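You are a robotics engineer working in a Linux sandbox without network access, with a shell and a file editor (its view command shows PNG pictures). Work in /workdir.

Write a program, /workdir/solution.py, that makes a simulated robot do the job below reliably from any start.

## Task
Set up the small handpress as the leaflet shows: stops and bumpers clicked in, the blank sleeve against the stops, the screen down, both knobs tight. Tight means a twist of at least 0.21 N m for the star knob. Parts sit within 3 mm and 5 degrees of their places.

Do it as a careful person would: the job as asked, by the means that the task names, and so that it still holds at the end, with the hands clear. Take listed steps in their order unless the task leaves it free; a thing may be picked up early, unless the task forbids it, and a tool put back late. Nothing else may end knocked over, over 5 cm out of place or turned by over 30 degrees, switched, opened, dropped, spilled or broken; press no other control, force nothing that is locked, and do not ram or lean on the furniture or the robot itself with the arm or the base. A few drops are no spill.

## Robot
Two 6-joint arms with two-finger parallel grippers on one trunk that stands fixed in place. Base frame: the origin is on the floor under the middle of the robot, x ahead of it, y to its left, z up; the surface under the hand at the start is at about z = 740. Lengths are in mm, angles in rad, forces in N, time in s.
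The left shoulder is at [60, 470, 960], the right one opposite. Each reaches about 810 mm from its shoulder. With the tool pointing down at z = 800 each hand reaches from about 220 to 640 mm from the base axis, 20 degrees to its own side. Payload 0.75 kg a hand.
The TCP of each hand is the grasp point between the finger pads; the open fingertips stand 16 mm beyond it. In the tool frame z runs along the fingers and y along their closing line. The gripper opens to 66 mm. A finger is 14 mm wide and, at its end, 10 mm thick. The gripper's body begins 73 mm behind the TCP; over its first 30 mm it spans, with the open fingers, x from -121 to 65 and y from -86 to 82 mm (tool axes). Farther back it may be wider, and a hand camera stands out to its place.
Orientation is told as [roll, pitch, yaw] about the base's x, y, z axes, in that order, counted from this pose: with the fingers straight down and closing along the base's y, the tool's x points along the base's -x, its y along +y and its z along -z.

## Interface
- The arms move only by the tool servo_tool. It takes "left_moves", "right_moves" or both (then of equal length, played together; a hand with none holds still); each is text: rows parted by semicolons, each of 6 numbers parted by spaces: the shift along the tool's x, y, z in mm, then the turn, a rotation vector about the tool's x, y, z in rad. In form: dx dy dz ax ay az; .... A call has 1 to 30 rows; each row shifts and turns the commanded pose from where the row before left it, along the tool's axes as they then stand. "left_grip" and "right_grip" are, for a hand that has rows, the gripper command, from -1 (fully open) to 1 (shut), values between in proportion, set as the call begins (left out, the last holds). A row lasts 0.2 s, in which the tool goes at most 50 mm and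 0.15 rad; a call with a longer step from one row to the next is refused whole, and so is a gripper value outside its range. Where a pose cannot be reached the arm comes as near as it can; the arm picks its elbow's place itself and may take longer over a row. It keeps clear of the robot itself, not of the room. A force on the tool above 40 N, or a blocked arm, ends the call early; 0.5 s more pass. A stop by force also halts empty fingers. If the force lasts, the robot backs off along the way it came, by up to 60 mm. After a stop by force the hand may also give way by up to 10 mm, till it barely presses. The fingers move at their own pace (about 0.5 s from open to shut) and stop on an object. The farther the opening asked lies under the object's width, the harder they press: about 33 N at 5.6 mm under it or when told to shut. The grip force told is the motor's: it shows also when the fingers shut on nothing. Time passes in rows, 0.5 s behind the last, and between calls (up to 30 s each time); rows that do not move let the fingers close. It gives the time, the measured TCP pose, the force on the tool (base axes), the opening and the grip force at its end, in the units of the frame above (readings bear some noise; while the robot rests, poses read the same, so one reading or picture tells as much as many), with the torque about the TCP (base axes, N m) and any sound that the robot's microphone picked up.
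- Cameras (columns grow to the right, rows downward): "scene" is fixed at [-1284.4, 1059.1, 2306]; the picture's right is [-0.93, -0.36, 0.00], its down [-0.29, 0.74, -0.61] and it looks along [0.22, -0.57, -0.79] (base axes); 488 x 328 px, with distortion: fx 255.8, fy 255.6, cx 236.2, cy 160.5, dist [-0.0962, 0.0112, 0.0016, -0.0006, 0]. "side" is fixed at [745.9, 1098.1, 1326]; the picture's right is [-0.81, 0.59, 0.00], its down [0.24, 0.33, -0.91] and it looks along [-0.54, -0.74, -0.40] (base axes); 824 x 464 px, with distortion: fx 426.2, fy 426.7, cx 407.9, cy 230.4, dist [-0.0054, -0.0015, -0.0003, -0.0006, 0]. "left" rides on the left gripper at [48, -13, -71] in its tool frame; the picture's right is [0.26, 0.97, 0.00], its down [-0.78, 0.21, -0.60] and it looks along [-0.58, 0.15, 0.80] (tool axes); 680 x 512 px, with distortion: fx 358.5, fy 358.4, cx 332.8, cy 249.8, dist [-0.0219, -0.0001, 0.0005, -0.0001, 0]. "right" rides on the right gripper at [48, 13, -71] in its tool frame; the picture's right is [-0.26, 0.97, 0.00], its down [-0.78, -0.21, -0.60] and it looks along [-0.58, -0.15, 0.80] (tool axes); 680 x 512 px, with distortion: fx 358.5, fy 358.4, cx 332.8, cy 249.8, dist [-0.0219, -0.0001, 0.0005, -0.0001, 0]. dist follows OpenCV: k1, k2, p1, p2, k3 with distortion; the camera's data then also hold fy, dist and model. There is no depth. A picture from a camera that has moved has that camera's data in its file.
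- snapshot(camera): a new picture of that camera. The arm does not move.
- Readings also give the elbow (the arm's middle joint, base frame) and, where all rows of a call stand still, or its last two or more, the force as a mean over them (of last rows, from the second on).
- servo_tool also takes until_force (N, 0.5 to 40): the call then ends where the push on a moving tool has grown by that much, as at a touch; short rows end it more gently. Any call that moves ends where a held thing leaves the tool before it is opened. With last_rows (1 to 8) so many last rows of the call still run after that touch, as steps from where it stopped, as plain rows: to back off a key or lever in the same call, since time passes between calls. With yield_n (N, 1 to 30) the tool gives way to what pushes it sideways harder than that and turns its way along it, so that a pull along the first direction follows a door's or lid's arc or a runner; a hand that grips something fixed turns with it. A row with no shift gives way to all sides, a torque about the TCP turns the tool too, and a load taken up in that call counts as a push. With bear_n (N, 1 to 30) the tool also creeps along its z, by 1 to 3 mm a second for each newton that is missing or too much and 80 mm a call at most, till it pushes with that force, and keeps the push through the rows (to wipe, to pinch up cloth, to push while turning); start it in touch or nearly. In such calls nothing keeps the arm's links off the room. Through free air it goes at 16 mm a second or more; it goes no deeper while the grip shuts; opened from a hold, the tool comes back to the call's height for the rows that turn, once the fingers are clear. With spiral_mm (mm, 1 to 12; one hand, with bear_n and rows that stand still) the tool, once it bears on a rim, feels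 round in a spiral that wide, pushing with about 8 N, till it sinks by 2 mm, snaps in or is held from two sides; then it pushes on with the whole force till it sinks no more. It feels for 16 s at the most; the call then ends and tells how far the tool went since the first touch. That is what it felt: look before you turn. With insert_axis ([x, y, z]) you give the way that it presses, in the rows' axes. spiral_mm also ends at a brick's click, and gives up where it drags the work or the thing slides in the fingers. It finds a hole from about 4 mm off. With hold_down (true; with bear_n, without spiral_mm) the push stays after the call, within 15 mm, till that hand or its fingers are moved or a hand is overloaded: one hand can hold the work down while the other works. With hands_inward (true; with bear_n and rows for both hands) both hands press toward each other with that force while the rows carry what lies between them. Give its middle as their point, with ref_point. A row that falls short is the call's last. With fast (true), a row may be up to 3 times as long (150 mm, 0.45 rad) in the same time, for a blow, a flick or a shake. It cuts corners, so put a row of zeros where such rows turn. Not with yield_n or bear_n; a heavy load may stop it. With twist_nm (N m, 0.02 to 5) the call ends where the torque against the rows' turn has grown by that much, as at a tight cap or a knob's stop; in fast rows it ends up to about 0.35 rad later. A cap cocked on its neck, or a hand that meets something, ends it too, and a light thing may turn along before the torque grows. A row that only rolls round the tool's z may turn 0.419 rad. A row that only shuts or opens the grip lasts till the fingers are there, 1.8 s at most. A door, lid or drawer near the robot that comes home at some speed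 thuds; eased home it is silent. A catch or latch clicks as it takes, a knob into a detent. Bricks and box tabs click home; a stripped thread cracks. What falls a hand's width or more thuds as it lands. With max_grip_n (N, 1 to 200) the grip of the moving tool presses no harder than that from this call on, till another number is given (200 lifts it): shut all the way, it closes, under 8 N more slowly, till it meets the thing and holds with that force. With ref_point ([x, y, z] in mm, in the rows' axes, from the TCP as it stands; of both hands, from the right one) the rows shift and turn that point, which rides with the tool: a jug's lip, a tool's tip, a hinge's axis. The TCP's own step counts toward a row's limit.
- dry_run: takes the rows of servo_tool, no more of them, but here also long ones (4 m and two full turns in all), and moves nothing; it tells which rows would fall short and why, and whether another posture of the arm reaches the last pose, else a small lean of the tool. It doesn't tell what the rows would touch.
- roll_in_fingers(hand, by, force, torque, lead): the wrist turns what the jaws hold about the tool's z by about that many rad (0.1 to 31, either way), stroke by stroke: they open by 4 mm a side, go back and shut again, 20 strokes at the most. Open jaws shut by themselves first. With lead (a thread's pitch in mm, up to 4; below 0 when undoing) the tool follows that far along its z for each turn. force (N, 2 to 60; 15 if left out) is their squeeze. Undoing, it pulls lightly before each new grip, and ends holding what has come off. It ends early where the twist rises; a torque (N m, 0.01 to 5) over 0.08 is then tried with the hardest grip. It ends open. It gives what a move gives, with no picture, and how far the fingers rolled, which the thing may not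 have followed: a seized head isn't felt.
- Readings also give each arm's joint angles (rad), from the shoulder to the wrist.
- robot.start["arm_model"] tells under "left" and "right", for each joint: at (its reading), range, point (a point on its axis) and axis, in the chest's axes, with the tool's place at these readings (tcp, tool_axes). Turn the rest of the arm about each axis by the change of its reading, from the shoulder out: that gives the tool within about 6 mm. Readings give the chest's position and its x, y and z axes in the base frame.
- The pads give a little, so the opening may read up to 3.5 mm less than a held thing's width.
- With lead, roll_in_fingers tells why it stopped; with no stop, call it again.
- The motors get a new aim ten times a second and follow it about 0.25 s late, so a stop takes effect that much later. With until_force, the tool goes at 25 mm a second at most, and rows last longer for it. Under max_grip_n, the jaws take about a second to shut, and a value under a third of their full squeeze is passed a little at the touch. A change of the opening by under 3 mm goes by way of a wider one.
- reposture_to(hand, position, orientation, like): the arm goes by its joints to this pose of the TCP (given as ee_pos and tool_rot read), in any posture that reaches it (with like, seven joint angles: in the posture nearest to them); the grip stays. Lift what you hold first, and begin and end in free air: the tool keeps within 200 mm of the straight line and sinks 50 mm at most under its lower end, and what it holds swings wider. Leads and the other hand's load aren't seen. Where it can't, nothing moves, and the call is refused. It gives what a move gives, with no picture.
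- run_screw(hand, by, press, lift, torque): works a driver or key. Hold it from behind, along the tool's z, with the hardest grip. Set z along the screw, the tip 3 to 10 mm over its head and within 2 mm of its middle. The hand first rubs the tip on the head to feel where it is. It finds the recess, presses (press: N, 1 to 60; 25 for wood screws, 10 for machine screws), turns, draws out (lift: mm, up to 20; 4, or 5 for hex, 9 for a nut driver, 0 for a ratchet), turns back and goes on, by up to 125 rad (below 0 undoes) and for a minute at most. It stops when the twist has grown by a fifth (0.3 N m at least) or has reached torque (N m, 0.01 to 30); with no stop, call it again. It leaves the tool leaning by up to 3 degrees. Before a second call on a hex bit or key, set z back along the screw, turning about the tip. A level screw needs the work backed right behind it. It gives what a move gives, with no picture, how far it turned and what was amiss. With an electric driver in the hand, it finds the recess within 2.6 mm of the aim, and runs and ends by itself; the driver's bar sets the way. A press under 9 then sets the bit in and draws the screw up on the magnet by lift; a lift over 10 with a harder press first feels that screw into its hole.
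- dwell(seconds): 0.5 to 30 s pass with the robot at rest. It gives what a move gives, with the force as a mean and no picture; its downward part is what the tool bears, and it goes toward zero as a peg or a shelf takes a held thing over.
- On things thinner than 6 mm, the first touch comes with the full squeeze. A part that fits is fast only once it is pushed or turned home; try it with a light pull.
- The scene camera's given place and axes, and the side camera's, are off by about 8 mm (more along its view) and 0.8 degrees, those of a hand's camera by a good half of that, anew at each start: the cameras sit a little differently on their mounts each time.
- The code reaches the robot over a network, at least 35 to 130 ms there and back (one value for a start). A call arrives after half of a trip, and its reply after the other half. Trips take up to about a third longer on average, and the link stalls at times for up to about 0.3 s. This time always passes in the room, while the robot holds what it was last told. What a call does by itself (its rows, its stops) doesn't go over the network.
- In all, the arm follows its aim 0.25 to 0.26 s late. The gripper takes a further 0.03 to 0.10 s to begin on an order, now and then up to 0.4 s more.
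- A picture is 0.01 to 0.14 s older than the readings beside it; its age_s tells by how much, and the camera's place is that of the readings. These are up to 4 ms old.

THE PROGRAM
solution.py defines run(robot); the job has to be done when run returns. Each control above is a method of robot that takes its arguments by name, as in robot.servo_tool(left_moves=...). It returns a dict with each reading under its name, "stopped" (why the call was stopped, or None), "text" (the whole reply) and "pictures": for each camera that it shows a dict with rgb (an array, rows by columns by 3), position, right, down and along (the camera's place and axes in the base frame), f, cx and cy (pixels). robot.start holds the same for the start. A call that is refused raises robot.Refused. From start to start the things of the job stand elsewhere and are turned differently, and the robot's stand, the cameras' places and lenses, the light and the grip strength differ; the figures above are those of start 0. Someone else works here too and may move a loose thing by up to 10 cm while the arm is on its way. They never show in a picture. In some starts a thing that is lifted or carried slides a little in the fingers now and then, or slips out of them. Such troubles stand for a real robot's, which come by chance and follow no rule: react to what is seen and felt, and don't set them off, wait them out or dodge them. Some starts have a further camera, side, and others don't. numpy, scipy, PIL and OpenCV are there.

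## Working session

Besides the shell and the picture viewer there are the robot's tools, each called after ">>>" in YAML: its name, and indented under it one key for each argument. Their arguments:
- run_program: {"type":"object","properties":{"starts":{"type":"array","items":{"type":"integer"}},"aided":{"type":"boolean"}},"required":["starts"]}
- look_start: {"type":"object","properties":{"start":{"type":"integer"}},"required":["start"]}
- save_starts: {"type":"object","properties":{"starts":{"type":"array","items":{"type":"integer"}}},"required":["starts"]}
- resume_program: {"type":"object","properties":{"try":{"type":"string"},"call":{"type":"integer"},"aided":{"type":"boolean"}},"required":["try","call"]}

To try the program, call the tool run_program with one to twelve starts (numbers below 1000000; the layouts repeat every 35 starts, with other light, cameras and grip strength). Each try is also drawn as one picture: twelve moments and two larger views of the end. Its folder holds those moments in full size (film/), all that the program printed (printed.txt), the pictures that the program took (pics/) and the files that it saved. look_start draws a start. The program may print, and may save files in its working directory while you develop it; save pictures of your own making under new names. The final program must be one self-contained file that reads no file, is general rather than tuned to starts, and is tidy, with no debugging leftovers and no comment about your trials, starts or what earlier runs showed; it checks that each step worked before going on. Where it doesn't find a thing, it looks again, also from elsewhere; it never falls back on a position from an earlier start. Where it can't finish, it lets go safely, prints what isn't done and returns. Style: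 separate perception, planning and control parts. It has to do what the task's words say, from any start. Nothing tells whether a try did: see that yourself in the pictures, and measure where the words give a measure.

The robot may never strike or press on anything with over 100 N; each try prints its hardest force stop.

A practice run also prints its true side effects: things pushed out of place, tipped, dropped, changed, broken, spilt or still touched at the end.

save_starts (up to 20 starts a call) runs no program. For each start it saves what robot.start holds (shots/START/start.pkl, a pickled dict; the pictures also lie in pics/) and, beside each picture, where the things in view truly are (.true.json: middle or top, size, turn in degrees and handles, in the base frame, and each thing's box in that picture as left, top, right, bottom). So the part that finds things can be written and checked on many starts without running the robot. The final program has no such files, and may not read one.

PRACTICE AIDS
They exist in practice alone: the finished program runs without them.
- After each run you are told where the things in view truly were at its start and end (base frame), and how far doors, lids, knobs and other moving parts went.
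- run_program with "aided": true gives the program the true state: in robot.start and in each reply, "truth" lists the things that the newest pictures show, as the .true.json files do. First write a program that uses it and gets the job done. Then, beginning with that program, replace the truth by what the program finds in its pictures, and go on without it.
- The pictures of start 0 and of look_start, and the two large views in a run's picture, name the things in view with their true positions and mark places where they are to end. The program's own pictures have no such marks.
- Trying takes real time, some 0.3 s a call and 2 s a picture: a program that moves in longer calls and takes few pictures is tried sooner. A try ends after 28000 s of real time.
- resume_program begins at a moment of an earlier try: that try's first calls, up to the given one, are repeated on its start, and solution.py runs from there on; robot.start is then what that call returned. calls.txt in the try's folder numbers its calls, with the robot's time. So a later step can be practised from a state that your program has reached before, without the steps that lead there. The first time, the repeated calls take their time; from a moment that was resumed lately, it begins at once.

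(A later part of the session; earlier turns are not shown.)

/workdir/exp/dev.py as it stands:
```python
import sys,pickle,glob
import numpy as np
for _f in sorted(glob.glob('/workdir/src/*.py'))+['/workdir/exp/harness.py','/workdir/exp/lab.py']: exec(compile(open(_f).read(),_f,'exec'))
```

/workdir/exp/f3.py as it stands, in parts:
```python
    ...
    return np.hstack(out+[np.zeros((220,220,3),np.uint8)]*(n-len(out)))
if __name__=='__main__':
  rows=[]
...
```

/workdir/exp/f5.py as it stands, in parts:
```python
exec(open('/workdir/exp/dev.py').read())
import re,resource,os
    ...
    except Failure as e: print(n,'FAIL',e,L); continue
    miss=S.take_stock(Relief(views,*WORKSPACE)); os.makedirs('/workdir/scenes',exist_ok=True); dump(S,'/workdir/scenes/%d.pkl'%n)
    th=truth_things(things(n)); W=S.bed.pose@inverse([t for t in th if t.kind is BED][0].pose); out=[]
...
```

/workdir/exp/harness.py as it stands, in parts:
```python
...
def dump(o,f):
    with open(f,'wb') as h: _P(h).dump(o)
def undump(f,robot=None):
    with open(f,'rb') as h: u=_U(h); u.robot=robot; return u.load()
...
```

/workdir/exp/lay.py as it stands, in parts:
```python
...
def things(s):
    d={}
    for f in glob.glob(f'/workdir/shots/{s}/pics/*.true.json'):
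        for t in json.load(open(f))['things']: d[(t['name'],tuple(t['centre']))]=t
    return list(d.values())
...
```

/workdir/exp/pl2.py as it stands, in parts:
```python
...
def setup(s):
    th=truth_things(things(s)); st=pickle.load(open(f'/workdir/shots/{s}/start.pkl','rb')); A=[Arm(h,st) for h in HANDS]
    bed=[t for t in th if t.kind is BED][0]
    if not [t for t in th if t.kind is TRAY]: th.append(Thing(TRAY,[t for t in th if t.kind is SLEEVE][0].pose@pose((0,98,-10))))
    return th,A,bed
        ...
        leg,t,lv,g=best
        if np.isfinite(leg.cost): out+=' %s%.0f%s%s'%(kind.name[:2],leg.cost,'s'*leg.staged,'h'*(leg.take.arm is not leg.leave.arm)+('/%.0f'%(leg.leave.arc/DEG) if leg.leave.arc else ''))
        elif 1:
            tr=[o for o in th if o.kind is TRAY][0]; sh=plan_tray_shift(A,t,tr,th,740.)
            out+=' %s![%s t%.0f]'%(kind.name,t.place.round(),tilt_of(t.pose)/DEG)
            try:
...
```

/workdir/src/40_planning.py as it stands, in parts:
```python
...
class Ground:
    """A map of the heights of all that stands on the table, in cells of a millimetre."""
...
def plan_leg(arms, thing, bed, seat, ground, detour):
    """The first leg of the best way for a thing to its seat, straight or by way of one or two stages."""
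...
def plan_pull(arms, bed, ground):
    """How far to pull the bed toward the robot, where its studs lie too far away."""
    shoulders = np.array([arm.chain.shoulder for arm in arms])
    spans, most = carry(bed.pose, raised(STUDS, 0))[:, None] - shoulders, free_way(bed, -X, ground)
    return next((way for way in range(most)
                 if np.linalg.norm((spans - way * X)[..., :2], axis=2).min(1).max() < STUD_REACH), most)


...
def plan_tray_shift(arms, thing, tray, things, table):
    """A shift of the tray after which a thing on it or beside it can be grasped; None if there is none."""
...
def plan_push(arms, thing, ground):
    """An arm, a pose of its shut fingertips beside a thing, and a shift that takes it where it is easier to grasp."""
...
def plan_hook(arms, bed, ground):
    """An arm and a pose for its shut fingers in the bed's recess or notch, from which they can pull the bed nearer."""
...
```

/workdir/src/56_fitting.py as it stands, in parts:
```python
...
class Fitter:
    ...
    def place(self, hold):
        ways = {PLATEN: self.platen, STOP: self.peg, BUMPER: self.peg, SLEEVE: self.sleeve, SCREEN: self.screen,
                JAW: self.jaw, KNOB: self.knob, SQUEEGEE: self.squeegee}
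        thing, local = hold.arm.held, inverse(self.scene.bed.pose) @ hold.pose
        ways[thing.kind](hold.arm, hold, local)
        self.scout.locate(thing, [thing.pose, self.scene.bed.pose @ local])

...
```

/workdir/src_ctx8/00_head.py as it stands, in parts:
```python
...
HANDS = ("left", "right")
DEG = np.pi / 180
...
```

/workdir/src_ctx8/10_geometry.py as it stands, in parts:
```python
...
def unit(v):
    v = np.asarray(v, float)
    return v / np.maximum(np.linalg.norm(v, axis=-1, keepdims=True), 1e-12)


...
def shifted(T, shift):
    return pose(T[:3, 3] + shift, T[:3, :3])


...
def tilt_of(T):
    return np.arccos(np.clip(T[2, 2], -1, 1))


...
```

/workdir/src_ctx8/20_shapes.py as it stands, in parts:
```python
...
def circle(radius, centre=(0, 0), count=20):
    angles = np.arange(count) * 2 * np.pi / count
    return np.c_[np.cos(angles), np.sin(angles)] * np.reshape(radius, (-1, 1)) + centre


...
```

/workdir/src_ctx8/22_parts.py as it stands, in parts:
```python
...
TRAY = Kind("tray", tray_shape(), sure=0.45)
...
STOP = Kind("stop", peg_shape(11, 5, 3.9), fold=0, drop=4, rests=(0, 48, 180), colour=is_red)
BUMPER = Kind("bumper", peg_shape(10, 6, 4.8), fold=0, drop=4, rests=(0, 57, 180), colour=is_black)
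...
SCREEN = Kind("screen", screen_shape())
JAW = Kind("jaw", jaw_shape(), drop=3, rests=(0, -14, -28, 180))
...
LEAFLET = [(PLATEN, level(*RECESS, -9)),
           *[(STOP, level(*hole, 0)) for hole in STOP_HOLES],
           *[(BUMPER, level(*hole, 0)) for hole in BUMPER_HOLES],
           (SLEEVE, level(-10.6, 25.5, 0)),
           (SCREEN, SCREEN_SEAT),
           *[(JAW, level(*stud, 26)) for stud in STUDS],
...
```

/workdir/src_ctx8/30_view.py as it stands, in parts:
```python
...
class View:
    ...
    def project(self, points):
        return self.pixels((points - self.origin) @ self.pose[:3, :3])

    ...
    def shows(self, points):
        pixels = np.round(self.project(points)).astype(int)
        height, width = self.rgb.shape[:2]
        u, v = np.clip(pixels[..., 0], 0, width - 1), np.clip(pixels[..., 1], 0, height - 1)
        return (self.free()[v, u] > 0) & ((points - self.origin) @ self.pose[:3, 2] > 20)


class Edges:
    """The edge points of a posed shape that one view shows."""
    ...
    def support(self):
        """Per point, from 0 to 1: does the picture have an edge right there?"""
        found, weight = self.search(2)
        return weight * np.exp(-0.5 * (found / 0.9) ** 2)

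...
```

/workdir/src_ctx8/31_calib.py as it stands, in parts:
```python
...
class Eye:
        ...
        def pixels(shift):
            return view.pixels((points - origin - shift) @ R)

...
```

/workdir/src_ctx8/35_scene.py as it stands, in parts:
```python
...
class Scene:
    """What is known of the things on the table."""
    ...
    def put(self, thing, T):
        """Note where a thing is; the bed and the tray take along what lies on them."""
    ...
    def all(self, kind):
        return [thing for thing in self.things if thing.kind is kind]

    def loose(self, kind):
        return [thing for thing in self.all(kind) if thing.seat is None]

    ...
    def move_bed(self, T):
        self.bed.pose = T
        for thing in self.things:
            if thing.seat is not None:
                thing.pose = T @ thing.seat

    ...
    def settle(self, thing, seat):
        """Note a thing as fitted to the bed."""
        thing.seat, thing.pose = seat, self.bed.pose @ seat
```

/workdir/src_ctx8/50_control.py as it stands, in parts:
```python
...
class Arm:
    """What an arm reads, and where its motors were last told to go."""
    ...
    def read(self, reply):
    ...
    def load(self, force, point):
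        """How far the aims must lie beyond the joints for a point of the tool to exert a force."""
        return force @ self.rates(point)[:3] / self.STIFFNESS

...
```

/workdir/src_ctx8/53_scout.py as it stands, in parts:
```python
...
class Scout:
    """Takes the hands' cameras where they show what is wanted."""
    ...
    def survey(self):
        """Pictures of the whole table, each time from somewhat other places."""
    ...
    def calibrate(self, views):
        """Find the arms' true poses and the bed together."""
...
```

```bash
cd /workdir; cat src/33_find.py; cat exp/harness.py
```

```text
# ----------------------------------------------------------------------------
# Perception: searching for things
# ----------------------------------------------------------------------------

def tones(rgb):
    """Lightness, redness and yellowness of colours."""
    r, g, b = np.moveaxis(np.log(rgb.astype(np.float32) + 10), -1, 0)
    return np.stack([g, r - g, g - b], -1)


class Relief:
    """Top views of a part of the table at many heights; an edge stands out in the one at its own height."""

    CELL, RISE = 1.5, 3.0
    UNIT = np.float32(4096)     # the pictures' tones are kept as whole numbers

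    def __init__(self, views, low, high):
        self.views, self.corner = views, np.array(low[:2], float)
        self.size = tuple(((np.array(high[:2]) - self.corner) / self.CELL).astype(int))
        self.pictures = [cv2.undistort((self.UNIT * np.dstack([tones(view.rgb), view.free() > 0])).astype(np.int16),
                                       view.K, view.dist) for view in views]
        self.spots = np.moveaxis(np.indices(self.size), 0, -1) * self.CELL + self.corner
        self.layers = {}

    def layer(self, k):
        """Per cell of the k-th top view: the edge that runs there, as a doubled angle, and the tones."""
        if k not in self.layers:
            z, edges, sums = k * self.RISE, np.zeros(self.size, np.complex64), np.zeros((*self.size, 4), np.float32)
            for view, picture in zip(self.views, self.pictures):
                height = view.origin[2] - z
                seen = (view.on_plane(BORDER, z).clip(view.origin - 2 * height, view.origin + 2 * height)[:, :2]
                        - self.corner) / self.CELL
                low, high = np.clip([seen.min(0), seen.max(0)], 0, self.size).astype(int)
                if np.any(high - low < 8):
                    continue
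                origin = np.r_[self.corner + low * self.CELL, z] - view.origin
                to_pixels = view.K @ view.pose[:3, :3].T @ np.c_[self.CELL * Y, self.CELL * X, origin]
                top = cv2.warpPerspective(picture, to_pixels, tuple((high - low)[::-1].tolist()),
                                          flags=cv2.INTER_LINEAR | cv2.WARP_INVERSE_MAP) / self.UNIT
                x, y = (origin[a] + self.CELL * np.arange(high[a] - low[a], dtype=np.float32) for a in (0, 1))
                steep = np.maximum(1 - (x[:, None] ** 2 + y ** 2) / np.float32(2 * height) ** 2, 0)
                weight = steep * (cv2.erode(top[..., 3], np.ones((3, 3), np.uint8)) > 0.99)
                slope = cv2.Sobel(top[..., :3], -1, 0, 1) + 1j * cv2.Sobel(top[..., :3], -1, 1, 0)
                edge = np.sum(slope ** 2, -1)
                window = np.s_[low[0]:high[0], low[1]:high[1]]
                edges[window] += weight * edge / (np.abs(edge) + 0.2)
                sums[window] += weight[..., None] * top
            pairs = (edges / (sums[..., 3] + 0.3)).view(np.float32).reshape(*self.size, 2)
            coarse = cv2.pyrDown(sums[..., :3] / (sums[..., 3:] + 1e-6))
            self.layers[k] = pairs.astype(np.float16), coarse.astype(np.float16)
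        return self.layers[k]

    def edges(self, k, blur, heights):
        """The k-th top view's edges, blurred, but none where the given heights reach up to it."""
        pairs = self.layer(k)[0].astype(np.float32) * (heights < k * self.RISE)[..., None]
        return cv2.GaussianBlur(pairs, (0, 0), blur / self.CELL).view(np.complex64).ravel()

    def tones(self, z):
        coarse = self.layer(round(z / self.RISE))[1].astype(np.float32)
        return cv2.GaussianBlur(cv2.pyrUp(coarse, dstsize=self.size[::-1]), (0, 0), 1.4)

    def match(self, points, tangents, cells, edges):
        """How well an outline lies on the top views' edges, for each of some cells as its origin.

        Its four sides and its middle count for themselves, so that one long edge does not pass for all of it.
        """
        sides, counts = np.zeros((5, len(cells)), np.complex64), np.zeros((5, 1), np.float32)
        inner = 0.3 * np.linalg.norm(points[:, :2], axis=1).max()
        for (x, y, z), (u, v, _) in zip(points.tolist(), tangents.tolist()):
            moved = cells + (round(x / self.CELL) * self.size[1] + round(y / self.CELL))
            side = 4 if np.hypot(x, y) < inner < 10 else 2 + (y > 0) if abs(u) > abs(v) else int(x > 0)
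            sides[side] += edges(round(z / self.RISE)).take(moved, mode="clip") * complex(v, u) ** 2
            counts[side] += 1
        used = counts[:, 0] > 1
        return np.exp(np.log(np.maximum(sides.real[used] / counts[used], 0) + 0.03).mean(0))

    def guesses(self, kind, ground, tone, rises, count):
        """Likely poses of a kind of thing that rests at one of some heights over the table, a few for each place."""
        corners, core = kind.shape.corners(), kind.shape.solids[0].corners.mean(0)
        radius = np.linalg.norm(corners[:, :2], axis=1).max()
        blur, stride = (1.6, 2) if radius < 40 else (3.0, 3)
        heights, near = ground.heights(self.spots, 2), np.ones([int(min(radius, 70)) | 1] * 2, np.uint8)
        lowest, highest = cv2.erode(heights, near), cv2.dilate(heights, near)
        blanked = heights + min(np.ptp(corners[:, 2]) - 6, 3)
        edges, found = functools.cache(lambda k: self.edges(k, blur, blanked)), []
        for rise, tilt in itertools.product(rises, kind.rests):
            z, rest = ground.table + rise, pose(R=rot(Y * tilt))
            rest = shifted(rest, (z - carry(rest, corners)[:, 2].min()) * Z - carry(rest, core) * [1, 1, 0])
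            middle, chosen = carry(rest, core)[2], np.zeros(self.size, bool)
            chosen[::stride, ::stride] = True
            if len(rises) > 1:
                chosen &= (lowest < z + 2) & (highest > z - 4) & (heights < middle + 4)
            if kind.colour and chosen.any():
                chosen &= kind.colour(*np.moveaxis(self.tones(middle) - tone, -1, 0))
            if radius < 40 and chosen.any():
                busy = np.abs(edges(round(middle / self.RISE))).reshape(self.size)
                chosen &= cv2.blur(busy, (int(1.8 * radius),) * 2) > 0.04
            if not chosen.any():
                continue
            cells, spots, outline = np.flatnonzero(chosen), self.spots[chosen], kind.shape.from_above(rest)
            span = 2 * np.pi / ((kind.fold or 6) if abs(np.sin(tilt)) < 0.01 else 1)
            for yaw in np.linspace(0, span, int(span * radius / (5 * blur)) + 2)[1:]:
                scores = self.match(*(part @ rot(-Z * yaw) for part in outline), cells, edges)
                for _ in range(count):
                    x, y = spots[scores.argmax()]
                    found.append((scores.max(), np.array([x, y]), level(x, y, 0, yaw) @ rest))
                    scores[(np.abs(spots[:, 0] - x) < 12) & (np.abs(spots[:, 1] - y) < 12)] = -1
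        groups = []
        for score, spot, T in sorted(found, key=lambda guess: -guess[0]):
            group = next((poses for centre, poses in groups if np.abs(spot - centre).max() < 12), None)
            if group is None and len(groups) < count:
                groups.append((spot, [T]))
            elif group and len(group) < 6 and not any(kind.alike(T, other) for other in group):
                group.append(T)
        return [poses for _, poses in groups]


def judge(kind, T, views, things):
    """Fit a guess to the views, at its own tilt unless another is clearly better. Returns the merit and the pose."""
    corners = carry(T, kind.shape.corners())
    views = [view for view in views if view.shows(corners).any()]
    others = [(thing.shape, thing.pose) for thing in things if gap(thing.pose, T) < 320]
    if not views:
        return 0.0, T
    small, fits = np.ptp(corners, axis=0).max() < 70, []
    for tilt, penalty in ((0.002, 0.0), (0.2 if small else 0.03, 0.04)):
        T = fit_shape(kind.shape, T, views, (3, 3, 2, tilt, tilt, 0.2 if small else 0.03), others,
                      (5, 3, 2, 2) if small or fits else (9, 6, 4, 2, 2))
        column = carry(T, kind.shape.solids[0].corners.mean(0)) + np.outer(range(0, 16 if small else 1, 2), Z)
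        buried = sum(any(shape.distance(carry(inverse(S), column + aside)).min() < 0 for shape, S in others)
                     for aside in raised(circle(4, count=4), 0)) > 2
        fits.append((0.0 if buried else confirmation(kind.shape, T, views, others) - penalty, T))
        if fits[0][0] < 0.2:
            break
    return max(fits, key=lambda fit: fit[0])


def search(kind, relief, things, ground, tone, rises, count=1, hints=()):
    """The poses of up to so many things of a kind among those that are known, the surest first."""
    finds = [judge(kind, T, relief.views, things) for T in hints]
    for poses in relief.guesses(kind, ground, tone, rises, count + 2 + 2 * (kind.colour is None)):
        if len(kind.rests) == 1 and kind.fold == 1:
            poses = [poses[0], poses[0] @ level(0, 0, 0, np.pi)]
        fits = [judge(kind, T, relief.views, things) for T in poses[:2]]
        if max(fit[0] for fit in fits) > 0.3:
            fits += [judge(kind, T, relief.views, things) for T in poses[2:]]
        finds.append(max(fits, key=lambda fit: fit[0]))
    best, apart = [], 0.8 * np.ptp(kind.shape.corners(), axis=0)[:2].min()
    for merit, T in sorted(finds, key=lambda find: -find[0]):
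        if all(gap(T, other) > apart for _, other in best):
            best.append((merit, T))
    log("  search", kind.name, *["%.2f %s t%.0f y%.0f" % (m, T[:3, 3].round(), tilt_of(T) / DEG, yaw_of(T) / DEG) for m, T in best[:count + 1]])
    return [T for merit, T in best[:count] if merit > kind.sure]


import pickle, sys, types, time, traceback
np.set_printoptions(precision=2,suppress=True,linewidth=200)
class _P(pickle.Pickler):
    def persistent_id(s,o):
        if isinstance(o,_Proxy): return 'robot'
        if isinstance(o,type) and globals().get(o.__name__) is o and o.__module__==Failure.__module__: return 'g:'+o.__name__
        if isinstance(o,Kind): return 'g:'+[k for k,v in globals().items() if v is o and k.isupper()][0]
    def reducer_override(s,o):
        if type(o).__module__==Failure.__module__ and not isinstance(o,(type,types.FunctionType,BaseException,tuple)):
            return (object.__new__,(type(o),),o.__dict__)
        return NotImplemented
class _U(pickle.Unpickler):
    robot=None
    def persistent_load(s,k): return s.robot if k=='robot' else globals()[k[2:]]
def dump(o,f):
    with open(f,'wb') as h: _P(h).dump(o)
def undump(f,robot=None):
    with open(f,'rb') as h: u=_U(h); u.robot=robot; return u.load()
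class _Proxy:
    def __init__(s,robot): s._r=robot; s.n=0; s.start=robot.start; s.Refused=robot.Refused; s.truth={}; s.t=0; s.note(robot.start)
    def note(s,r):
        s.t=r.get('t',s.t)
        if r.get('truth'):
            s.last=r['truth']
            for t in r['truth']: s.truth[(t['name'],tuple(t['centre']))]=t
    def __getattr__(s,k):
        def f(**a):
            s.n+=1; r=getattr(s._r,k)(**a); s.note(r); return r
        return f
_LOG=[None]
def log(*a):
    if _LOG[0] is None: _LOG[0]=open('log.txt','w')
    print(*a,file=_LOG[0],flush=True)
SURVEY = [(0.68, 0.3, 1.39, 0.41, 1.45, 0.61), (0.68, 0.35, 1.57, 0.39, 0.89, 1.43),
          (-0.05, 0.51, 1.22, 0.62, 1.43, 1.24), (-0.33, 0.66, 0.98, 0.58, 1.94, 0.81),
          (0.14, 0.52, 1.08, 0.33, 1.93, 0.36), (-0.38, 0.34, 1.42, 0.09, 1.87, -0.72),
          (0.22, 0.11, 1.76, -0.51, 1.48, -1.45), (0.8, 0.25, 1.65, -0.63, 0.85, -1.57),
          (0.68, 0.6, 0.99, -0.58, 1.71, -0.51), (0.35, -0.1, 1.95, -0.3, 1.35, 0.2)]
def survey(rig):
    views=[]
    for q in np.array(SURVEY):
        rig.follow({arm: rig.sweep(arm, q) for arm in rig.arms}, rest=2)
        views += [rig.look(arm) for arm in rig.arms]
    return views
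def truth_pose(t):
    c=np.array(t['centre']); R=rot(Z*t.get('yaw',0)*DEG); n=t['name']
    if n=='press bed': return BED,level(c[0],c[1],770,(t['yaw']+90)*DEG)
    if n=='glass platen': return PLATEN,level(c[0],c[1],c[2]-4.2,(t['yaw']+90)*DEG)
    if n=='sleeve screen': return SCREEN,level(c[0],c[1],c[2]-10,(t['yaw']+90)*DEG)
    if n=='screen board': return BOARD,level(c[0],c[1],748,(t['yaw']+90)*DEG)
    if n=='blank sleeve': return SLEEVE,level(c[0],c[1],c[2]-1.2,t['yaw']*DEG)
    if n=='small squeegee': return SQUEEGEE,level(c[0],c[1],c[2]-36.3,t['yaw']*DEG)
    if n=='star knob': return KNOB,level(c[0],c[1],c[2]-11.2,t['yaw']*DEG)
    if n=='clamp jaw': return JAW,pose(c,R@rot(Z*90*DEG)@rot(-Y*t['tilt']*DEG))@pose((-3.2,0,0))
    if n in('register stop','screen bumper'): return (STOP if n[0]=='r' else BUMPER),pose(c,R@rot(X*t['tilt']*DEG))@pose((0,0,1.9 if n[0]=='r' else 1))
    return None,None

def truth_things(truth):
    out=[]
    for t in truth:
        k,T=truth_pose(t)
        if t['name']=='fittings board': k,T=TRAY,level(*t['centre'][:2],748,(t['yaw']+90)*DEG)
        if k is not None and not any(o.kind is k and gap(o.pose,T)<10 for o in out): out.append(Thing(k,T))
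    return out
_TR=[None]
def _traced(send):
    def f(rig,aims,*a,**k):
        q0={arm:arm.q for arm in aims}; r=send(rig,aims,*a,**k)
        if _TR[0] is None: _TR[0]=open('trace.txt','w')
        for arm in aims:
            g=lambda v:' '.join('%6.1f'%x for x in v*1e3)
            print(getattr(rig.robot,'n',0),arm.name[0],'%2d'%len(aims[arm]),'q',' '.join('%5.2f'%x for x in arm.q),'| dq',g(arm.q-q0[arm]),'| lag',g(np.array(aims[arm][-1])-arm.q),'| sag',g(arm.sag),'| play',g(arm.play),'|',[l for l in rig.reply['text'].split('\n') if not l.startswith(('right_','chest','left_','t:','left joints','right joints'))],file=_TR[0],flush=True)
        return r
    return f
Rig.send=_traced(Rig.send)
```

```bash
cd /workdir; cat > exp/pl4.py <<'EOF'
exec(open('/workdir/exp/dev.py').read())
log=lambda *a:None
def setup(s):
    S=undump('/workdir/scenes/%d.pkl'%s); st=pickle.load(open(f'/workdir/shots/{s}/start.pkl','rb')); A=[Arm(h,st) for h in HANDS]
    return S,A
def gr(S,*w): return Ground([t for t in S.things if t not in w],S.table)
def pull(S,A):
    bed=S.bed; way=plan_pull(A,bed,gr(S,*filter(bed.carries,S.things)))
    if way>=8:
        arm,T=plan_hook(A,bed.pose,gr(S))
        if arm is None: return ' nohook'
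        S.move_bed(shifted(bed.pose,-way*X)); return ' pull%d'%way
    return ''
def sim(s,upto=None):
    S,A=setup(s); out='%d:'%s; t0=time.time()
    for n,(kind,seat) in enumerate(LEAFLET):
        if S.loose(SCREEN): out+=pull(S,A)
        if n==upto: return S,A
        C=S.loose(kind)
        if not C: out+=' ?'; continue
        for rnd in range(3):
            legs=[plan_leg(A,t,S.bed.pose,seat,gr(S,t),2) for t in C]; t,leg=min(zip(C,legs),key=lambda p:p[1].cost); C=[t]
            if np.isfinite(leg.cost):
                out+=' %s%.0f%s%s'%(kind.name[:2],leg.cost,'s'*leg.staged,'h'*(leg.take.arm is not leg.leave.arm)+('/%.0f'%(leg.leave.arc/DEG) if leg.leave.arc else '')); break
            out+=' %s![%s t%.0f]'%(kind.name,t.place.round(),tilt_of(t.pose)/DEG)
            sh=[(tr,x) for tr in S.all(TRAY) if (x:=plan_tray_shift(A,t,tr,S.things,S.table)) is not None]
            if sh: S.put(sh[0][0],shifted(sh[0][0].pose,sh[0][1])); out+=' tray%s'%sh[0][1][:2].round(); continue
            try: a,T,w=plan_push(A,t,gr(S,t)); t.pose=shifted(t.pose,w-3*unit(w)); out+=' push%s'%w[:2].round()
            except Failure: out+=' NOPUSH'; break
        else: out+=' GIVEUP'
        S.settle(t,seat)
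    print(out,'%.0fs'%(time.time()-t0),flush=True)
if __name__=='__main__':
    for s in map(int,sys.argv[1:]): sim(s)
EOF
sleep 500; cat v/f5a.txt v/f5b.txt
```

```text
2 ['jaw'] squeegee!([ 628. -216.  750.] d4 t4/0) | be 81 17 sc 90 pl 73 sl 73 30 sq 57 17 tr 67 56 bo 83 20 kn 81 79 23 ja 69 44 28 st 74 70 69 23 bu 82 78 19 55s 340MB
2   search jaw 0.69 [ 471. -191.  749.] t14 y83 0.44 [565. 473. 761.] t180 y105 0.28 [ 390. -320.  765.] t180 y-93
3 [] | be 79 sc 86 pl 77 22 sl 86 42 sq 64 22 tr 72 bo 83 25 kn 84 80 28 ja 73 70 33 st 75 68 64 44 bu 81 73 36 63s 349MB
6 [] jaw!([ 389. -461.  742.] d1 t7/14) | be 76 13 sc 91 pl 77 27 sl 71 31 sq 55 16 tr 66 51 bo 77 20 kn 78 77 26 ja 59 54 28 st 72 71 56 35 bu 83 72 35 59s 349MB
9 [] | be 86 sc 93 pl 75 32 sl 85 36 sq 61 28 tr 71 bo 81 28 kn 80 78 29 ja 80 76 48 st 76 73 72 23 bu 85 78 43 62s 349MB
10 [] | be 82 15 sc 95 pl 80 24 sl 76 31 sq 59 21 tr 67 bo 89 22 kn 82 78 30 ja 71 66 28 st 76 75 74 31 bu 85 78 40 72s 349MB
11 ['jaw'] | be 84 19 sc 95 pl 81 31 sl 72 47 sq 59 25 tr 63 38 bo 83 14 kn 80 76 29 ja 72 48 46 st 76 66 61 16 bu 84 83 29 138s 349MB
22 [] bumper!([ 572. -287.  758.] d5 t57/90) | be 86 sc 91 pl 76 32 sl 82 27 sq 66 23 tr 66 45 bo 83 kn 86 83 25 ja 79 76 47 st 70 66 65 21 bu 79 57 26 57s 344MB
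24 [] | be 88 sc 94 pl 78 44 sl 81 47 sq 62 29 tr 71 bo 86 16 kn 84 82 28 ja 75 68 33 st 68 67 66 29 bu 83 68 36 59s 344MB
25 [] bumper!([ 587. -205.  749.] d4 t0/180) | be 84 12 sc 95 pl 78 sl 71 30 sq 57 22 tr 63 bo 86 19 kn 79 79 22 ja 71 70 38 st 77 69 64 18 bu 76 70 20 60s 349MB
26 [] | be 88 15 sc 93 pl 77 sl 81 48 sq 62 27 tr 69 40 bo 80 20 kn 83 81 24 ja 77 72 47 st 73 69 67 37 bu 82 82 26 64s 349MB
27 [] stop!([ 462. -170.  739.] d4 t0/180) | be 82 18 sc 93 pl 73 sl 69 27 sq 54 15 tr 68 45 bo 76 15 kn 80 78 26 ja 67 61 44 st 76 74 61 13 bu 83 81 38 68s 349MB
28 [] | be 85 sc 89 pl 76 30 sl 85 27 sq 61 21 tr 73 41 bo 77 25 kn 81 80 34 ja 74 72 51 st 74 73 67 16 bu 83 81 43 141s 354MB
```

```bash
cd /workdir; cat exp/lay.py; cat src/30_view.py
```

```text
exec(open('/workdir/exp/dev.py').read())
import json
def things(s):
    d={}
    for f in glob.glob(f'/workdir/shots/{s}/pics/*.true.json'):
        for t in json.load(open(f))['things']: d[(t['name'],tuple(t['centre']))]=t
    return list(d.values())
if __name__=='__main__':
  for s in range(35):
    th=things(s); g=lambda n:[t for t in th if t['name']==n]
    b=g('press bed')[0]; T=level(*b['centre'][:2],770,(b['yaw']+90)*DEG)
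    r=lambda p:'%d/%d'%tuple(np.hypot(*(carry(T,p)[:2]-[60,k*470])) for k in (1,-1))
    sc=g('sleeve screen')[0]; bo=g('screen board')
    print(s,b['centre'][:2],int(b['yaw']+90),'studs',r([139,73,0]),r([139,-23,0]),'far',r([75,58,0]),'mid',r([-10,25,0]),'slot',r([-60,-90,0]),'scr',[int(x) for x in sc['centre'][:2]],int(sc['yaw']),'pl',[[int(x) for x in t['centre'][:2]] for t in g('glass platen')],'sl',[[int(x) for x in t['centre'][:2]]+[int(t['yaw'])] for t in g('blank sleeve')],'sq',[[int(x) for x in t['centre'][:2]]+[int(t['yaw'])] for t in g('small squeegee')])
# ----------------------------------------------------------------------------
# Perception: pictures and edges
# ----------------------------------------------------------------------------

BORDER = np.array(list(itertools.product((0, 340, 680), (0, 256, 512))), float)     # pixels round a hand's picture


def sample(image, pixels):
    """Interpolated values of an image at an array of pixel positions."""
    flat = pixels.reshape(-1, pixels.shape[-2], 2).astype(np.float32)
    values = cv2.remap(image, flat, None, cv2.INTER_LINEAR, borderMode=cv2.BORDER_REPLICATE)
    return values.reshape(pixels.shape[:-1] + image.shape[2:]).astype(np.float32)


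def colour_step(difference, mean):
    """Size of a change of colour, relative to the brightness at which it happens."""
    grey = difference.mean(-1)
    tint = difference - grey[..., None]
    return np.sqrt(grey ** 2 + (tint ** 2).sum(-1)) / (mean.mean(-1) + 25)


class View:
    """A picture of a hand camera, with the pose from which it was taken."""

    def __init__(self, eye, picture, q, opening):
        self.eye, self.q, self.opening = eye, q, opening
        self.rgb = np.ascontiguousarray(picture["rgb"][:, :, :3])
        self.K = np.array([[picture["f"], 0, picture["cx"] - 0.5],
                           [0, picture.get("fy", picture["f"]), picture["cy"] - 0.5], [0, 0, 1]])
        self.dist = np.asarray(picture.get("dist", np.zeros(5)), float)
        self.pose = eye.tool(q) @ eye.mount
        self.mask = None

    @property
    def origin(self):
        return self.pose[:3, 3]

    @property
    def tool(self):
        return self.pose @ inverse(self.eye.mount)

    def pixels(self, local):
        """Pixels of points given in the camera's frame."""
        depth = np.maximum(local[..., 2], 1.0)
        x, y = local[..., 0] / depth, local[..., 1] / depth
        k1, k2, p1, p2, _ = self.dist
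        r2 = np.minimum(x * x + y * y, 3.0)
        radial = 1 + r2 * (k1 + k2 * r2)
        u = x * radial + 2 * p1 * x * y + p2 * (r2 + 2 * x * x)
        v = y * radial + p1 * (r2 + 2 * y * y) + 2 * p2 * x * y
        return np.stack([self.K[0, 0] * u + self.K[0, 2], self.K[1, 1] * v + self.K[1, 2]], -1)

    def project(self, points):
        return self.pixels((points - self.origin) @ self.pose[:3, :3])

    def slopes(self, points):
        """Change of each point's pixel with its place (n x 2 x 3)."""
        ahead, behind = self.project(points + 0.05 * np.array([np.eye(3), -np.eye(3)])[:, :, None])
        return np.moveaxis(ahead - behind, 0, -1) * 10

    def rays(self, pixels):
        flat = cv2.undistortPoints(np.asarray(pixels, float).reshape(-1, 1, 2), self.K, self.dist)[:, 0]
        return unit(np.c_[flat, np.ones(len(flat))] @ self.pose[:3, :3].T)

    def on_plane(self, pixels, z):
        rays = self.rays(pixels)
        return self.origin + rays * ((z - self.origin[2]) / np.minimum(rays[:, 2:], -1e-3))

    def free(self):
        """The pixels that the fingers leave free."""
        if self.mask is None:
            self.mask = np.full(self.rgb.shape[:2], 255, np.uint8)
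            to_camera = inverse(self.eye.mount)
            for side, solid in itertools.product((1, -1), FINGER):
                corners = carry(to_camera, (solid.corners + Y * self.opening / 2) * [1, side, 1])
                cuts = [a + (b - a) * (a[2] - 8) / (a[2] - b[2])
                        for a in corners[corners[:, 2] > 8] for b in corners[corners[:, 2] <= 8]]
                hull = cv2.convexHull(self.pixels(np.array([*corners[corners[:, 2] > 8], *cuts])).astype(np.int32))
                cv2.fillConvexPoly(self.mask, hull, 0)
            self.mask = cv2.erode(self.mask, np.ones((5, 5), np.uint8), borderValue=0,
                                  borderType=cv2.BORDER_CONSTANT)
        return self.mask

    def shows(self, points):
        pixels = np.round(self.project(points)).astype(int)
        height, width = self.rgb.shape[:2]
        u, v = np.clip(pixels[..., 0], 0, width - 1), np.clip(pixels[..., 1], 0, height - 1)
        return (self.free()[v, u] > 0) & ((points - self.origin) @ self.pose[:3, 2] > 20)


class Edges:
    """The edge points of a posed shape that one view shows."""

    def __init__(self, view, shape, T, others=()):
        eye = carry(inverse(T), view.origin)
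        points = carry(T, shape.edges[:, 0])
        index = np.flatnonzero(shape.facing(eye) & view.shows(points))
        for other, S in [(shape, T), *others] if len(index) else []:
            back = inverse(S)
            local, eye = carry(back, points), carry(back, view.origin)
            for solid in other.in_the_way(local, eye):
                index = index[~solid.hides(local[index], eye, -0.2 if other is shape else 0.0)]
        self.view, self.index, self.points = view, index, points[index]
        self.pixels = view.project(self.points)
        slopes = view.slopes(self.points)
        self.along = unit(np.einsum("nij,nj->ni", slopes, shape.edges[index, 1] @ T[:3, :3].T))
        self.across = self.along[:, ::-1] * [1, -1]
        self.slopes = np.einsum("ni,nij->nj", self.across, slopes)

    def contrast(self, reach):
        """Offsets across the edges, and how strong an edge the picture has at each."""
        offsets = np.arange(-reach - 2, reach + 3.0)
        line = self.pixels[:, None] + self.across[:, None] * offsets[:, None]
        left, middle, right = (sample(self.view.rgb, line + k * self.along[:, None]) for k in (-1.5, 0, 1.5))
        mean = (left + middle + right) / 3
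        across = colour_step(mean[:, 2:] - mean[:, :-2], mean[:, 1:-1])
        along = colour_step(right - left, mean)[:, 1:-1] / 1.5
        return offsets[1:-1], np.maximum(across - 0.7 * along, 0)

    def search(self, reach):
        """Per point: how many pixels away the likeliest edge lies, and its weight."""
        if not len(self.index):
            return np.zeros(0), np.zeros(0)
        offsets, strength = self.contrast(reach)
        before, at, after = strength[:, :-2], strength[:, 1:-1], strength[:, 2:]
        merit = np.sqrt(at) * (at >= before) * (at >= after) * np.exp(-0.7 * (offsets[1:-1] / reach) ** 2)
        n, k = np.arange(len(merit)), merit.argmax(1)
        a, b, c = before[n, k], at[n, k], after[n, k]
        found = offsets[k + 1] + np.clip(0.5 * (a - c) / np.minimum(a - 2 * b + c, -1e-6), -0.5, 0.5)
        return found, np.clip((b - 0.02) / 0.08, 0, 1) * (merit[n, k] > 0)

    def support(self):
        """Per point, from 0 to 1: does the picture have an edge right there?"""
        found, weight = self.search(2)
        return weight * np.exp(-0.5 * (found / 0.9) ** 2)

    def rows(self, about):
        """Change of each offset with a twist of the shape about a point."""
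        return np.c_[self.slopes, np.cross(self.points - about, self.slopes)]


def robust_solve(rows, found, weight, scale, stiffness, pull):
    """The step x that best meets rows @ x = found and stays near pull, with few false edges heeded."""
    step = np.zeros(rows.shape[1])
    for width in (3 * scale, 1.5 * scale, scale, scale):
        w = weight / (1 + ((rows @ step - found) / width) ** 2) ** 2 / max(1.0, scale) ** 2
        step = np.linalg.solve(rows.T @ (rows * w[:, None]) + stiffness, rows.T @ (w * found) + stiffness @ pull)
    return step


def fit_shape(shape, T, views, slack, others=(), reaches=(6, 4, 2, 2), pinned=(0, 0, 0)):
    """Move a shape onto its edges; slack is how far it may shift and turn per axis, but not along pinned."""
    start, stiffness = T, np.diag(1 / np.asarray(slack, float) ** 2)
    stiffness[:3, :3] += 50 * np.outer(pinned, pinned)
    for reach in reaches:
        seen = [Edges(view, shape, T, others) for view in views]
        found, weight = np.concatenate([edges.search(reach) for edges in seen], 1)
        rows = np.concatenate([edges.rows(T[:3, 3]) for edges in seen])
        T = nudged(T, robust_solve(rows, found, weight, 0.4 * reach, stiffness, twist_between(T, start)))
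    return T


def agreement(shape, T, views, others=()):
    """The share of a shape's edges that the views confirm, and how many points tell so."""
    support = np.concatenate([Edges(view, shape, T, others).support() for view in views])
    return support.sum() / (len(support) + 8), len(support)


def confirmation(shape, T, views, others=()):
    """Like the agreement, but low also where only the edges that run one way are confirmed."""
    seen = [Edges(view, shape, T, others) for view in views]
    support = np.concatenate([edges.support() for edges in seen])
    tangents = np.concatenate([shape.edges[edges.index, 1] for edges in seen])
    shares = [(support[along].sum() + 2) / (along.sum() + 4) for along in np.abs(tangents[:, :2].T) > 0.7]
    return min(support.sum() / (len(support) + 8), 1.5 * min(shares))
```

```bash
cd /workdir; export OMP_NUM_THREADS=1 OPENBLAS_NUM_THREADS=1; cat > exp/zoom.py <<'EOF'
# python3 exp/zoom.py RUN x y z [n] : crops of the survey views round a spot (calibrated with the scene's eyes)
exec(open('/workdir/exp/dev.py').read())
import os
log=lambda *a:print(*a)
def calviews(f):
    c='/workdir/scenes/cal_%s.pkl'%f
    views,truth=undump('/workdir/runs/%s/survey.pkl'%f)
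    eyes=list(dict.fromkeys(v.eye for v in views))
    if os.path.exists(c):
        P,E=pickle.load(open(c,'rb'))
        for v,p in zip(views,P): v.pose=p
        for e,d in zip(eyes,E): e.mount,e.offsets=d
        return views
    for e in eyes: e.told_mount=getattr(e,'told_mount',e.mount)
    Scout(types.SimpleNamespace(arms=[types.SimpleNamespace(eye=e) for e in eyes]),None,Scene()).calibrate(views)
    pickle.dump(([v.pose for v in views],[(e.mount,e.offsets) for e in eyes]),open(c,'wb'))
    return views
def crops(views,p,n=4,half=45,things=(),size=300):
    vs=sorted([v for v in views if v.shows(p[None]).all()],key=lambda v:np.linalg.norm(v.origin-p))[:n]; out=[]
    for v in vs:
        c=v.project(p); h=half*358/np.linalg.norm(v.origin-p); s=size/2/h
        M=np.array([[s,0,size/2-s*c[0]],[0,s,size/2-s*c[1]]]); im=cv2.warpAffine(v.rgb[:,:,::-1],M,(size,size),flags=cv2.INTER_CUBIC)
        for sh,T in things:
            e=Edges(v,sh,T)
            if len(e.index):
                for q,w in zip(e.pixels@M[:,:2].T+M[:,2],e.support()): cv2.circle(im,tuple(np.round(q).astype(int)),1,(0,255,0) if w>.4 else (255,0,255),-1)
        out.append(im[::-1,::-1])
    while len(out)<n: out.append(np.zeros((size,size,3),np.uint8))
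    return np.hstack(out)
EOF
cat > /tmp/z1.py <<'EOF'
exec(open('/workdir/exp/zoom.py').read())
exec(open('/workdir/exp/lay.py').read().split('\n',1)[1].split('if __name')[0])
for s in (2,11): print(s,[(t['centre'],t.get('yaw'),t.get('tilt')) for t in things(s) if t['name']=='clamp jaw'],[(t.place.round(),round(tilt_of(t.pose)/DEG)) for t in undump('/workdir/scenes/%d.pkl'%s).all(JAW)])
for s,n,k in ((25,'screen bumper',BUMPER),(27,'register stop',STOP),(22,'screen bumper',BUMPER)): print(s,[(t['centre'],t.get('yaw'),t.get('tilt')) for t in things(s) if t['name']==n],[(t.place.round(),round(tilt_of(t.pose)/DEG)) for t in undump('/workdir/scenes/%d.pkl'%s).all(k)])
EOF
python3 /tmp/z1.py; tail -n +8 v/f5a.txt; tail -n +7 v/f5b.txt
```

```text
2 [([477.0, -184.0, 752.0], -7.0, 14), ([697.0, -181.0, 748.0], 43.0, 28)] [(array([ 471., -191.,  749.]), 14)]
11 [([288.0, -361.0, 752.0], -60.0, 30), ([626.0, -394.0, 748.0], -80.0, 0)] [(array([ 621., -403.,  747.]), 0)]
25 [([482.0, -205.0, 761.0], -90.0, 0), ([586.0, -209.0, 755.0], 33.0, 180)] [(array([ 587., -205.,  749.]), 0), (array([ 483., -201.,  762.]), 0)]
27 [([399.0, -153.0, 746.0], -8.0, 0), ([459.0, -172.0, 746.0], 130.0, 180)] [(array([ 462., -170.,  739.]), 0), (array([ 402., -151.,  747.]), 0), (array([ 291., -229.,  755.]), 53)]
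22 [([516.0, -195.0, 747.0], -103.0, 0), ([566.0, -286.0, 758.0], -152.0, 90)] [(array([ 518., -195.,  748.]), 0), (array([ 572., -287.,  758.]), 57)]
```

```bash
cd /workdir; export OMP_NUM_THREADS=1 OPENBLAS_NUM_THREADS=1; cat > /tmp/z2.py <<'EOF'
exec(open('/workdir/exp/zoom.py').read())
rows=[]
for f,p in (('051_start2',(694,-186,745)),('051_start11',(285,-367,750)),('052_start25',(587,-205,755)),('052_start27',(462,-170,746)),('052_start22',(568,-284,758))):
    rows.append(crops(calviews(f),np.array(p,float),5,45,size=240))
cv2.imwrite('v/a.png',np.vstack(rows))
EOF
python3 /tmp/z2.py
```

```text
  search bed 0.81 [520.  94. 769.] t0 y-1 0.17 [504. 407. 770.] t0 y4
cal 805 0.20 [519.42  95.06 768.56] -0.7307690753330109
  search bed 0.84 [475.  -7. 769.] t0 y-1 0.19 [455. 325. 774.] t1 y175
cal 747 0.19 [474.9   -7.22 770.08] -0.7720372600860812
  search bed 0.84 [473.   3. 771.] t0 y0 0.12 [ 449. -313.  770.] t0 y-175
cal 912 0.18 [472.12   3.24 769.1 ] 0.3890856181992567
  search bed 0.82 [475.   1. 769.] t0 y0 0.18 [448. 304. 771.] t0 y-4
cal 860 0.18 [474.93   1.75 768.78] 0.03619632830495766
  search bed 0.86 [474. -49. 772.] t0 y0
cal 863 0.17 [473.68 -49.62 769.87] 0.19052442229952013
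```

View /workdir/v/a.png

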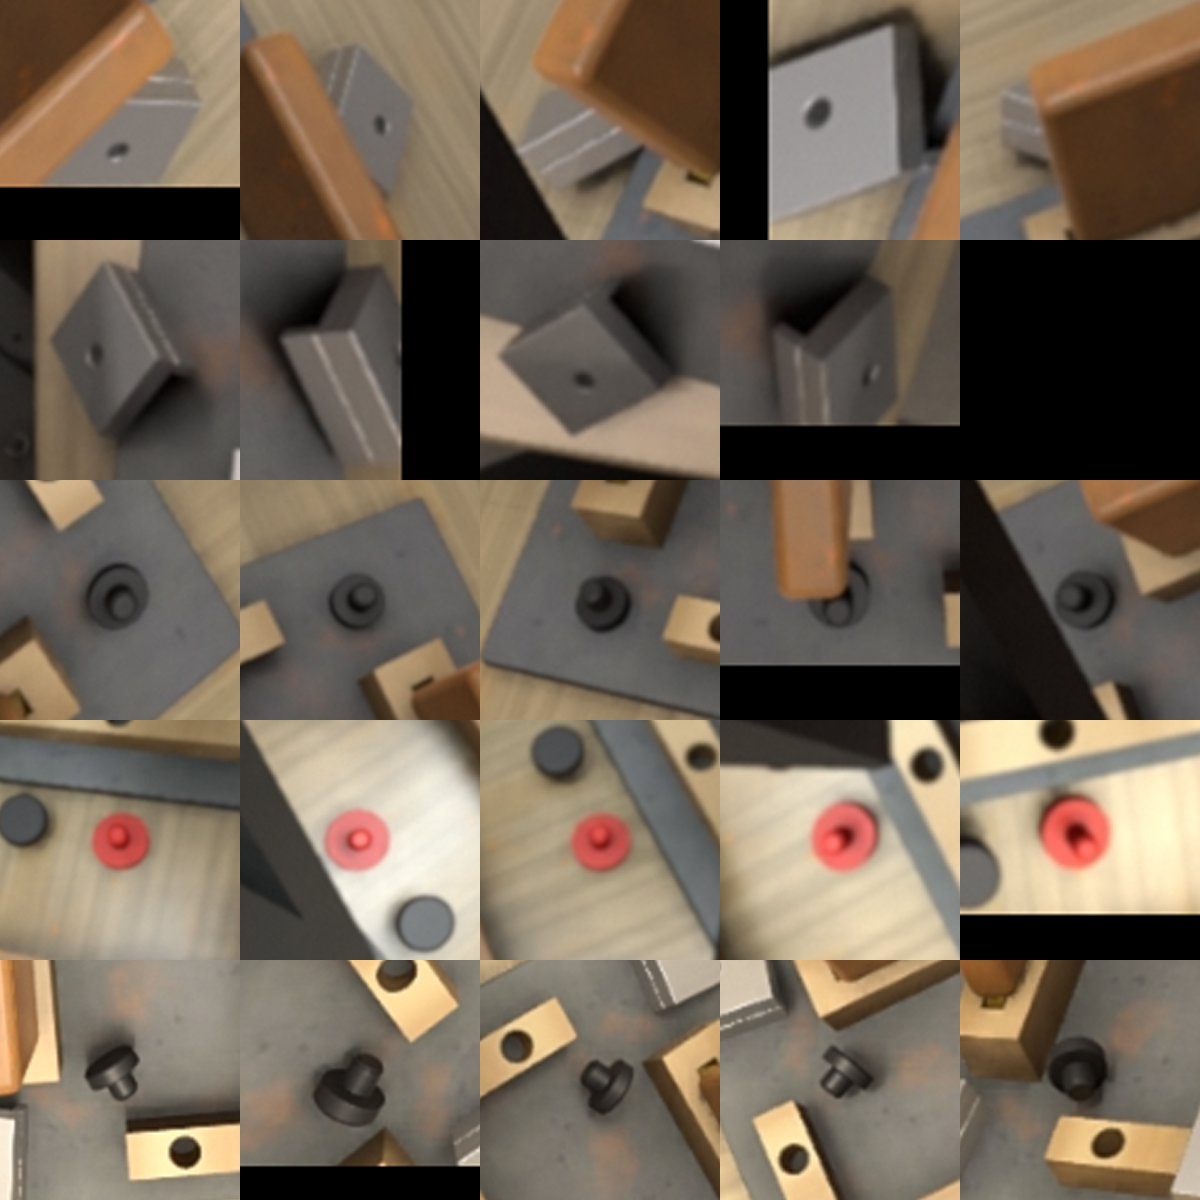

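```bash
cd /workdir; sleep 120; tail -n +8 v/f5a.txt; tail -n +7 v/f5b.txt; pgrep -f f5.py
```

```text
11   search jaw 0.72 [ 621. -403.  747.] t0 y9 0.48 [538. 354. 760.] t180 y179 0.46 [402. 368. 755.] t14 y85
13 [] stop!([ 310. -238.  756.] d1 t11/0) | be 78 12 sc 93 pl 75 sl 75 43 sq 60 25 tr 69 bo 84 27 kn 80 77 29 ja 72 67 43 st 80 70 63 37 bu 73 72 33 131s 352MB
14 [] | be 80 sc 91 pl 79 24 sl 76 46 sq 64 28 tr 66 42 bo 75 23 kn 77 76 27 ja 70 69 45 st 67 66 65 36 bu 78 73 30 88s 352MB
18 [] squeegee!([ 684. -293.  752.] d4 t3/0) jaw!([ 566. -251.  759.] d6 t10/7) stop!([ 492. -242.  748.] d3 t7/180) | be 81 sc 90 pl 75 21 sl 74 28 sq 56 21 tr 66 51 bo 80 33 kn 79 75 27 ja 59 57 45 st 78 69 62 20 bu 83 72 16 60s 352MB
19 [] | be 85 12 sc 91 pl 76 20 sl 72 28 sq 58 27 tr 66 bo 79 19 kn 78 76 24 ja 71 67 25 st 77 75 62 25 bu 85 72 35 56s 352MB
30 [] stop!([406. -97. 740.] d4 t0/180) | be 84 sc 92 pl 76 sl 76 25 sq 66 23 tr 70 bo 83 28 kn 81 80 30 ja 71 68 42 st 82 71 67 17 bu 86 74 41 134s 354MB
31 [] | be 91 15 sc 95 pl 79 sl 80 31 sq 62 23 tr 71 20 bo 81 22 kn 85 82 28 ja 74 73 42 st 78 76 76 15 bu 85 83 24 83s 354MB
32 [] stop!([ 444. -268.  746.] d2 t37/48) | be 77 13 sc 92 pl 75 sl 71 49 sq 61 17 tr 66 49 bo 87 15 kn 73 72 25 ja 64 63 28 st 68 61 58 29 bu 74 70 27 58s 354MB
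33 ['jaw'] | be 86 13 sc 94 pl 80 sl 77 43 sq 61 17 tr 67 bo 86 18 kn 81 80 27 ja 57 50 00 st 72 67 58 36 bu 67 56 23 55s 354MB
4234
4236
```

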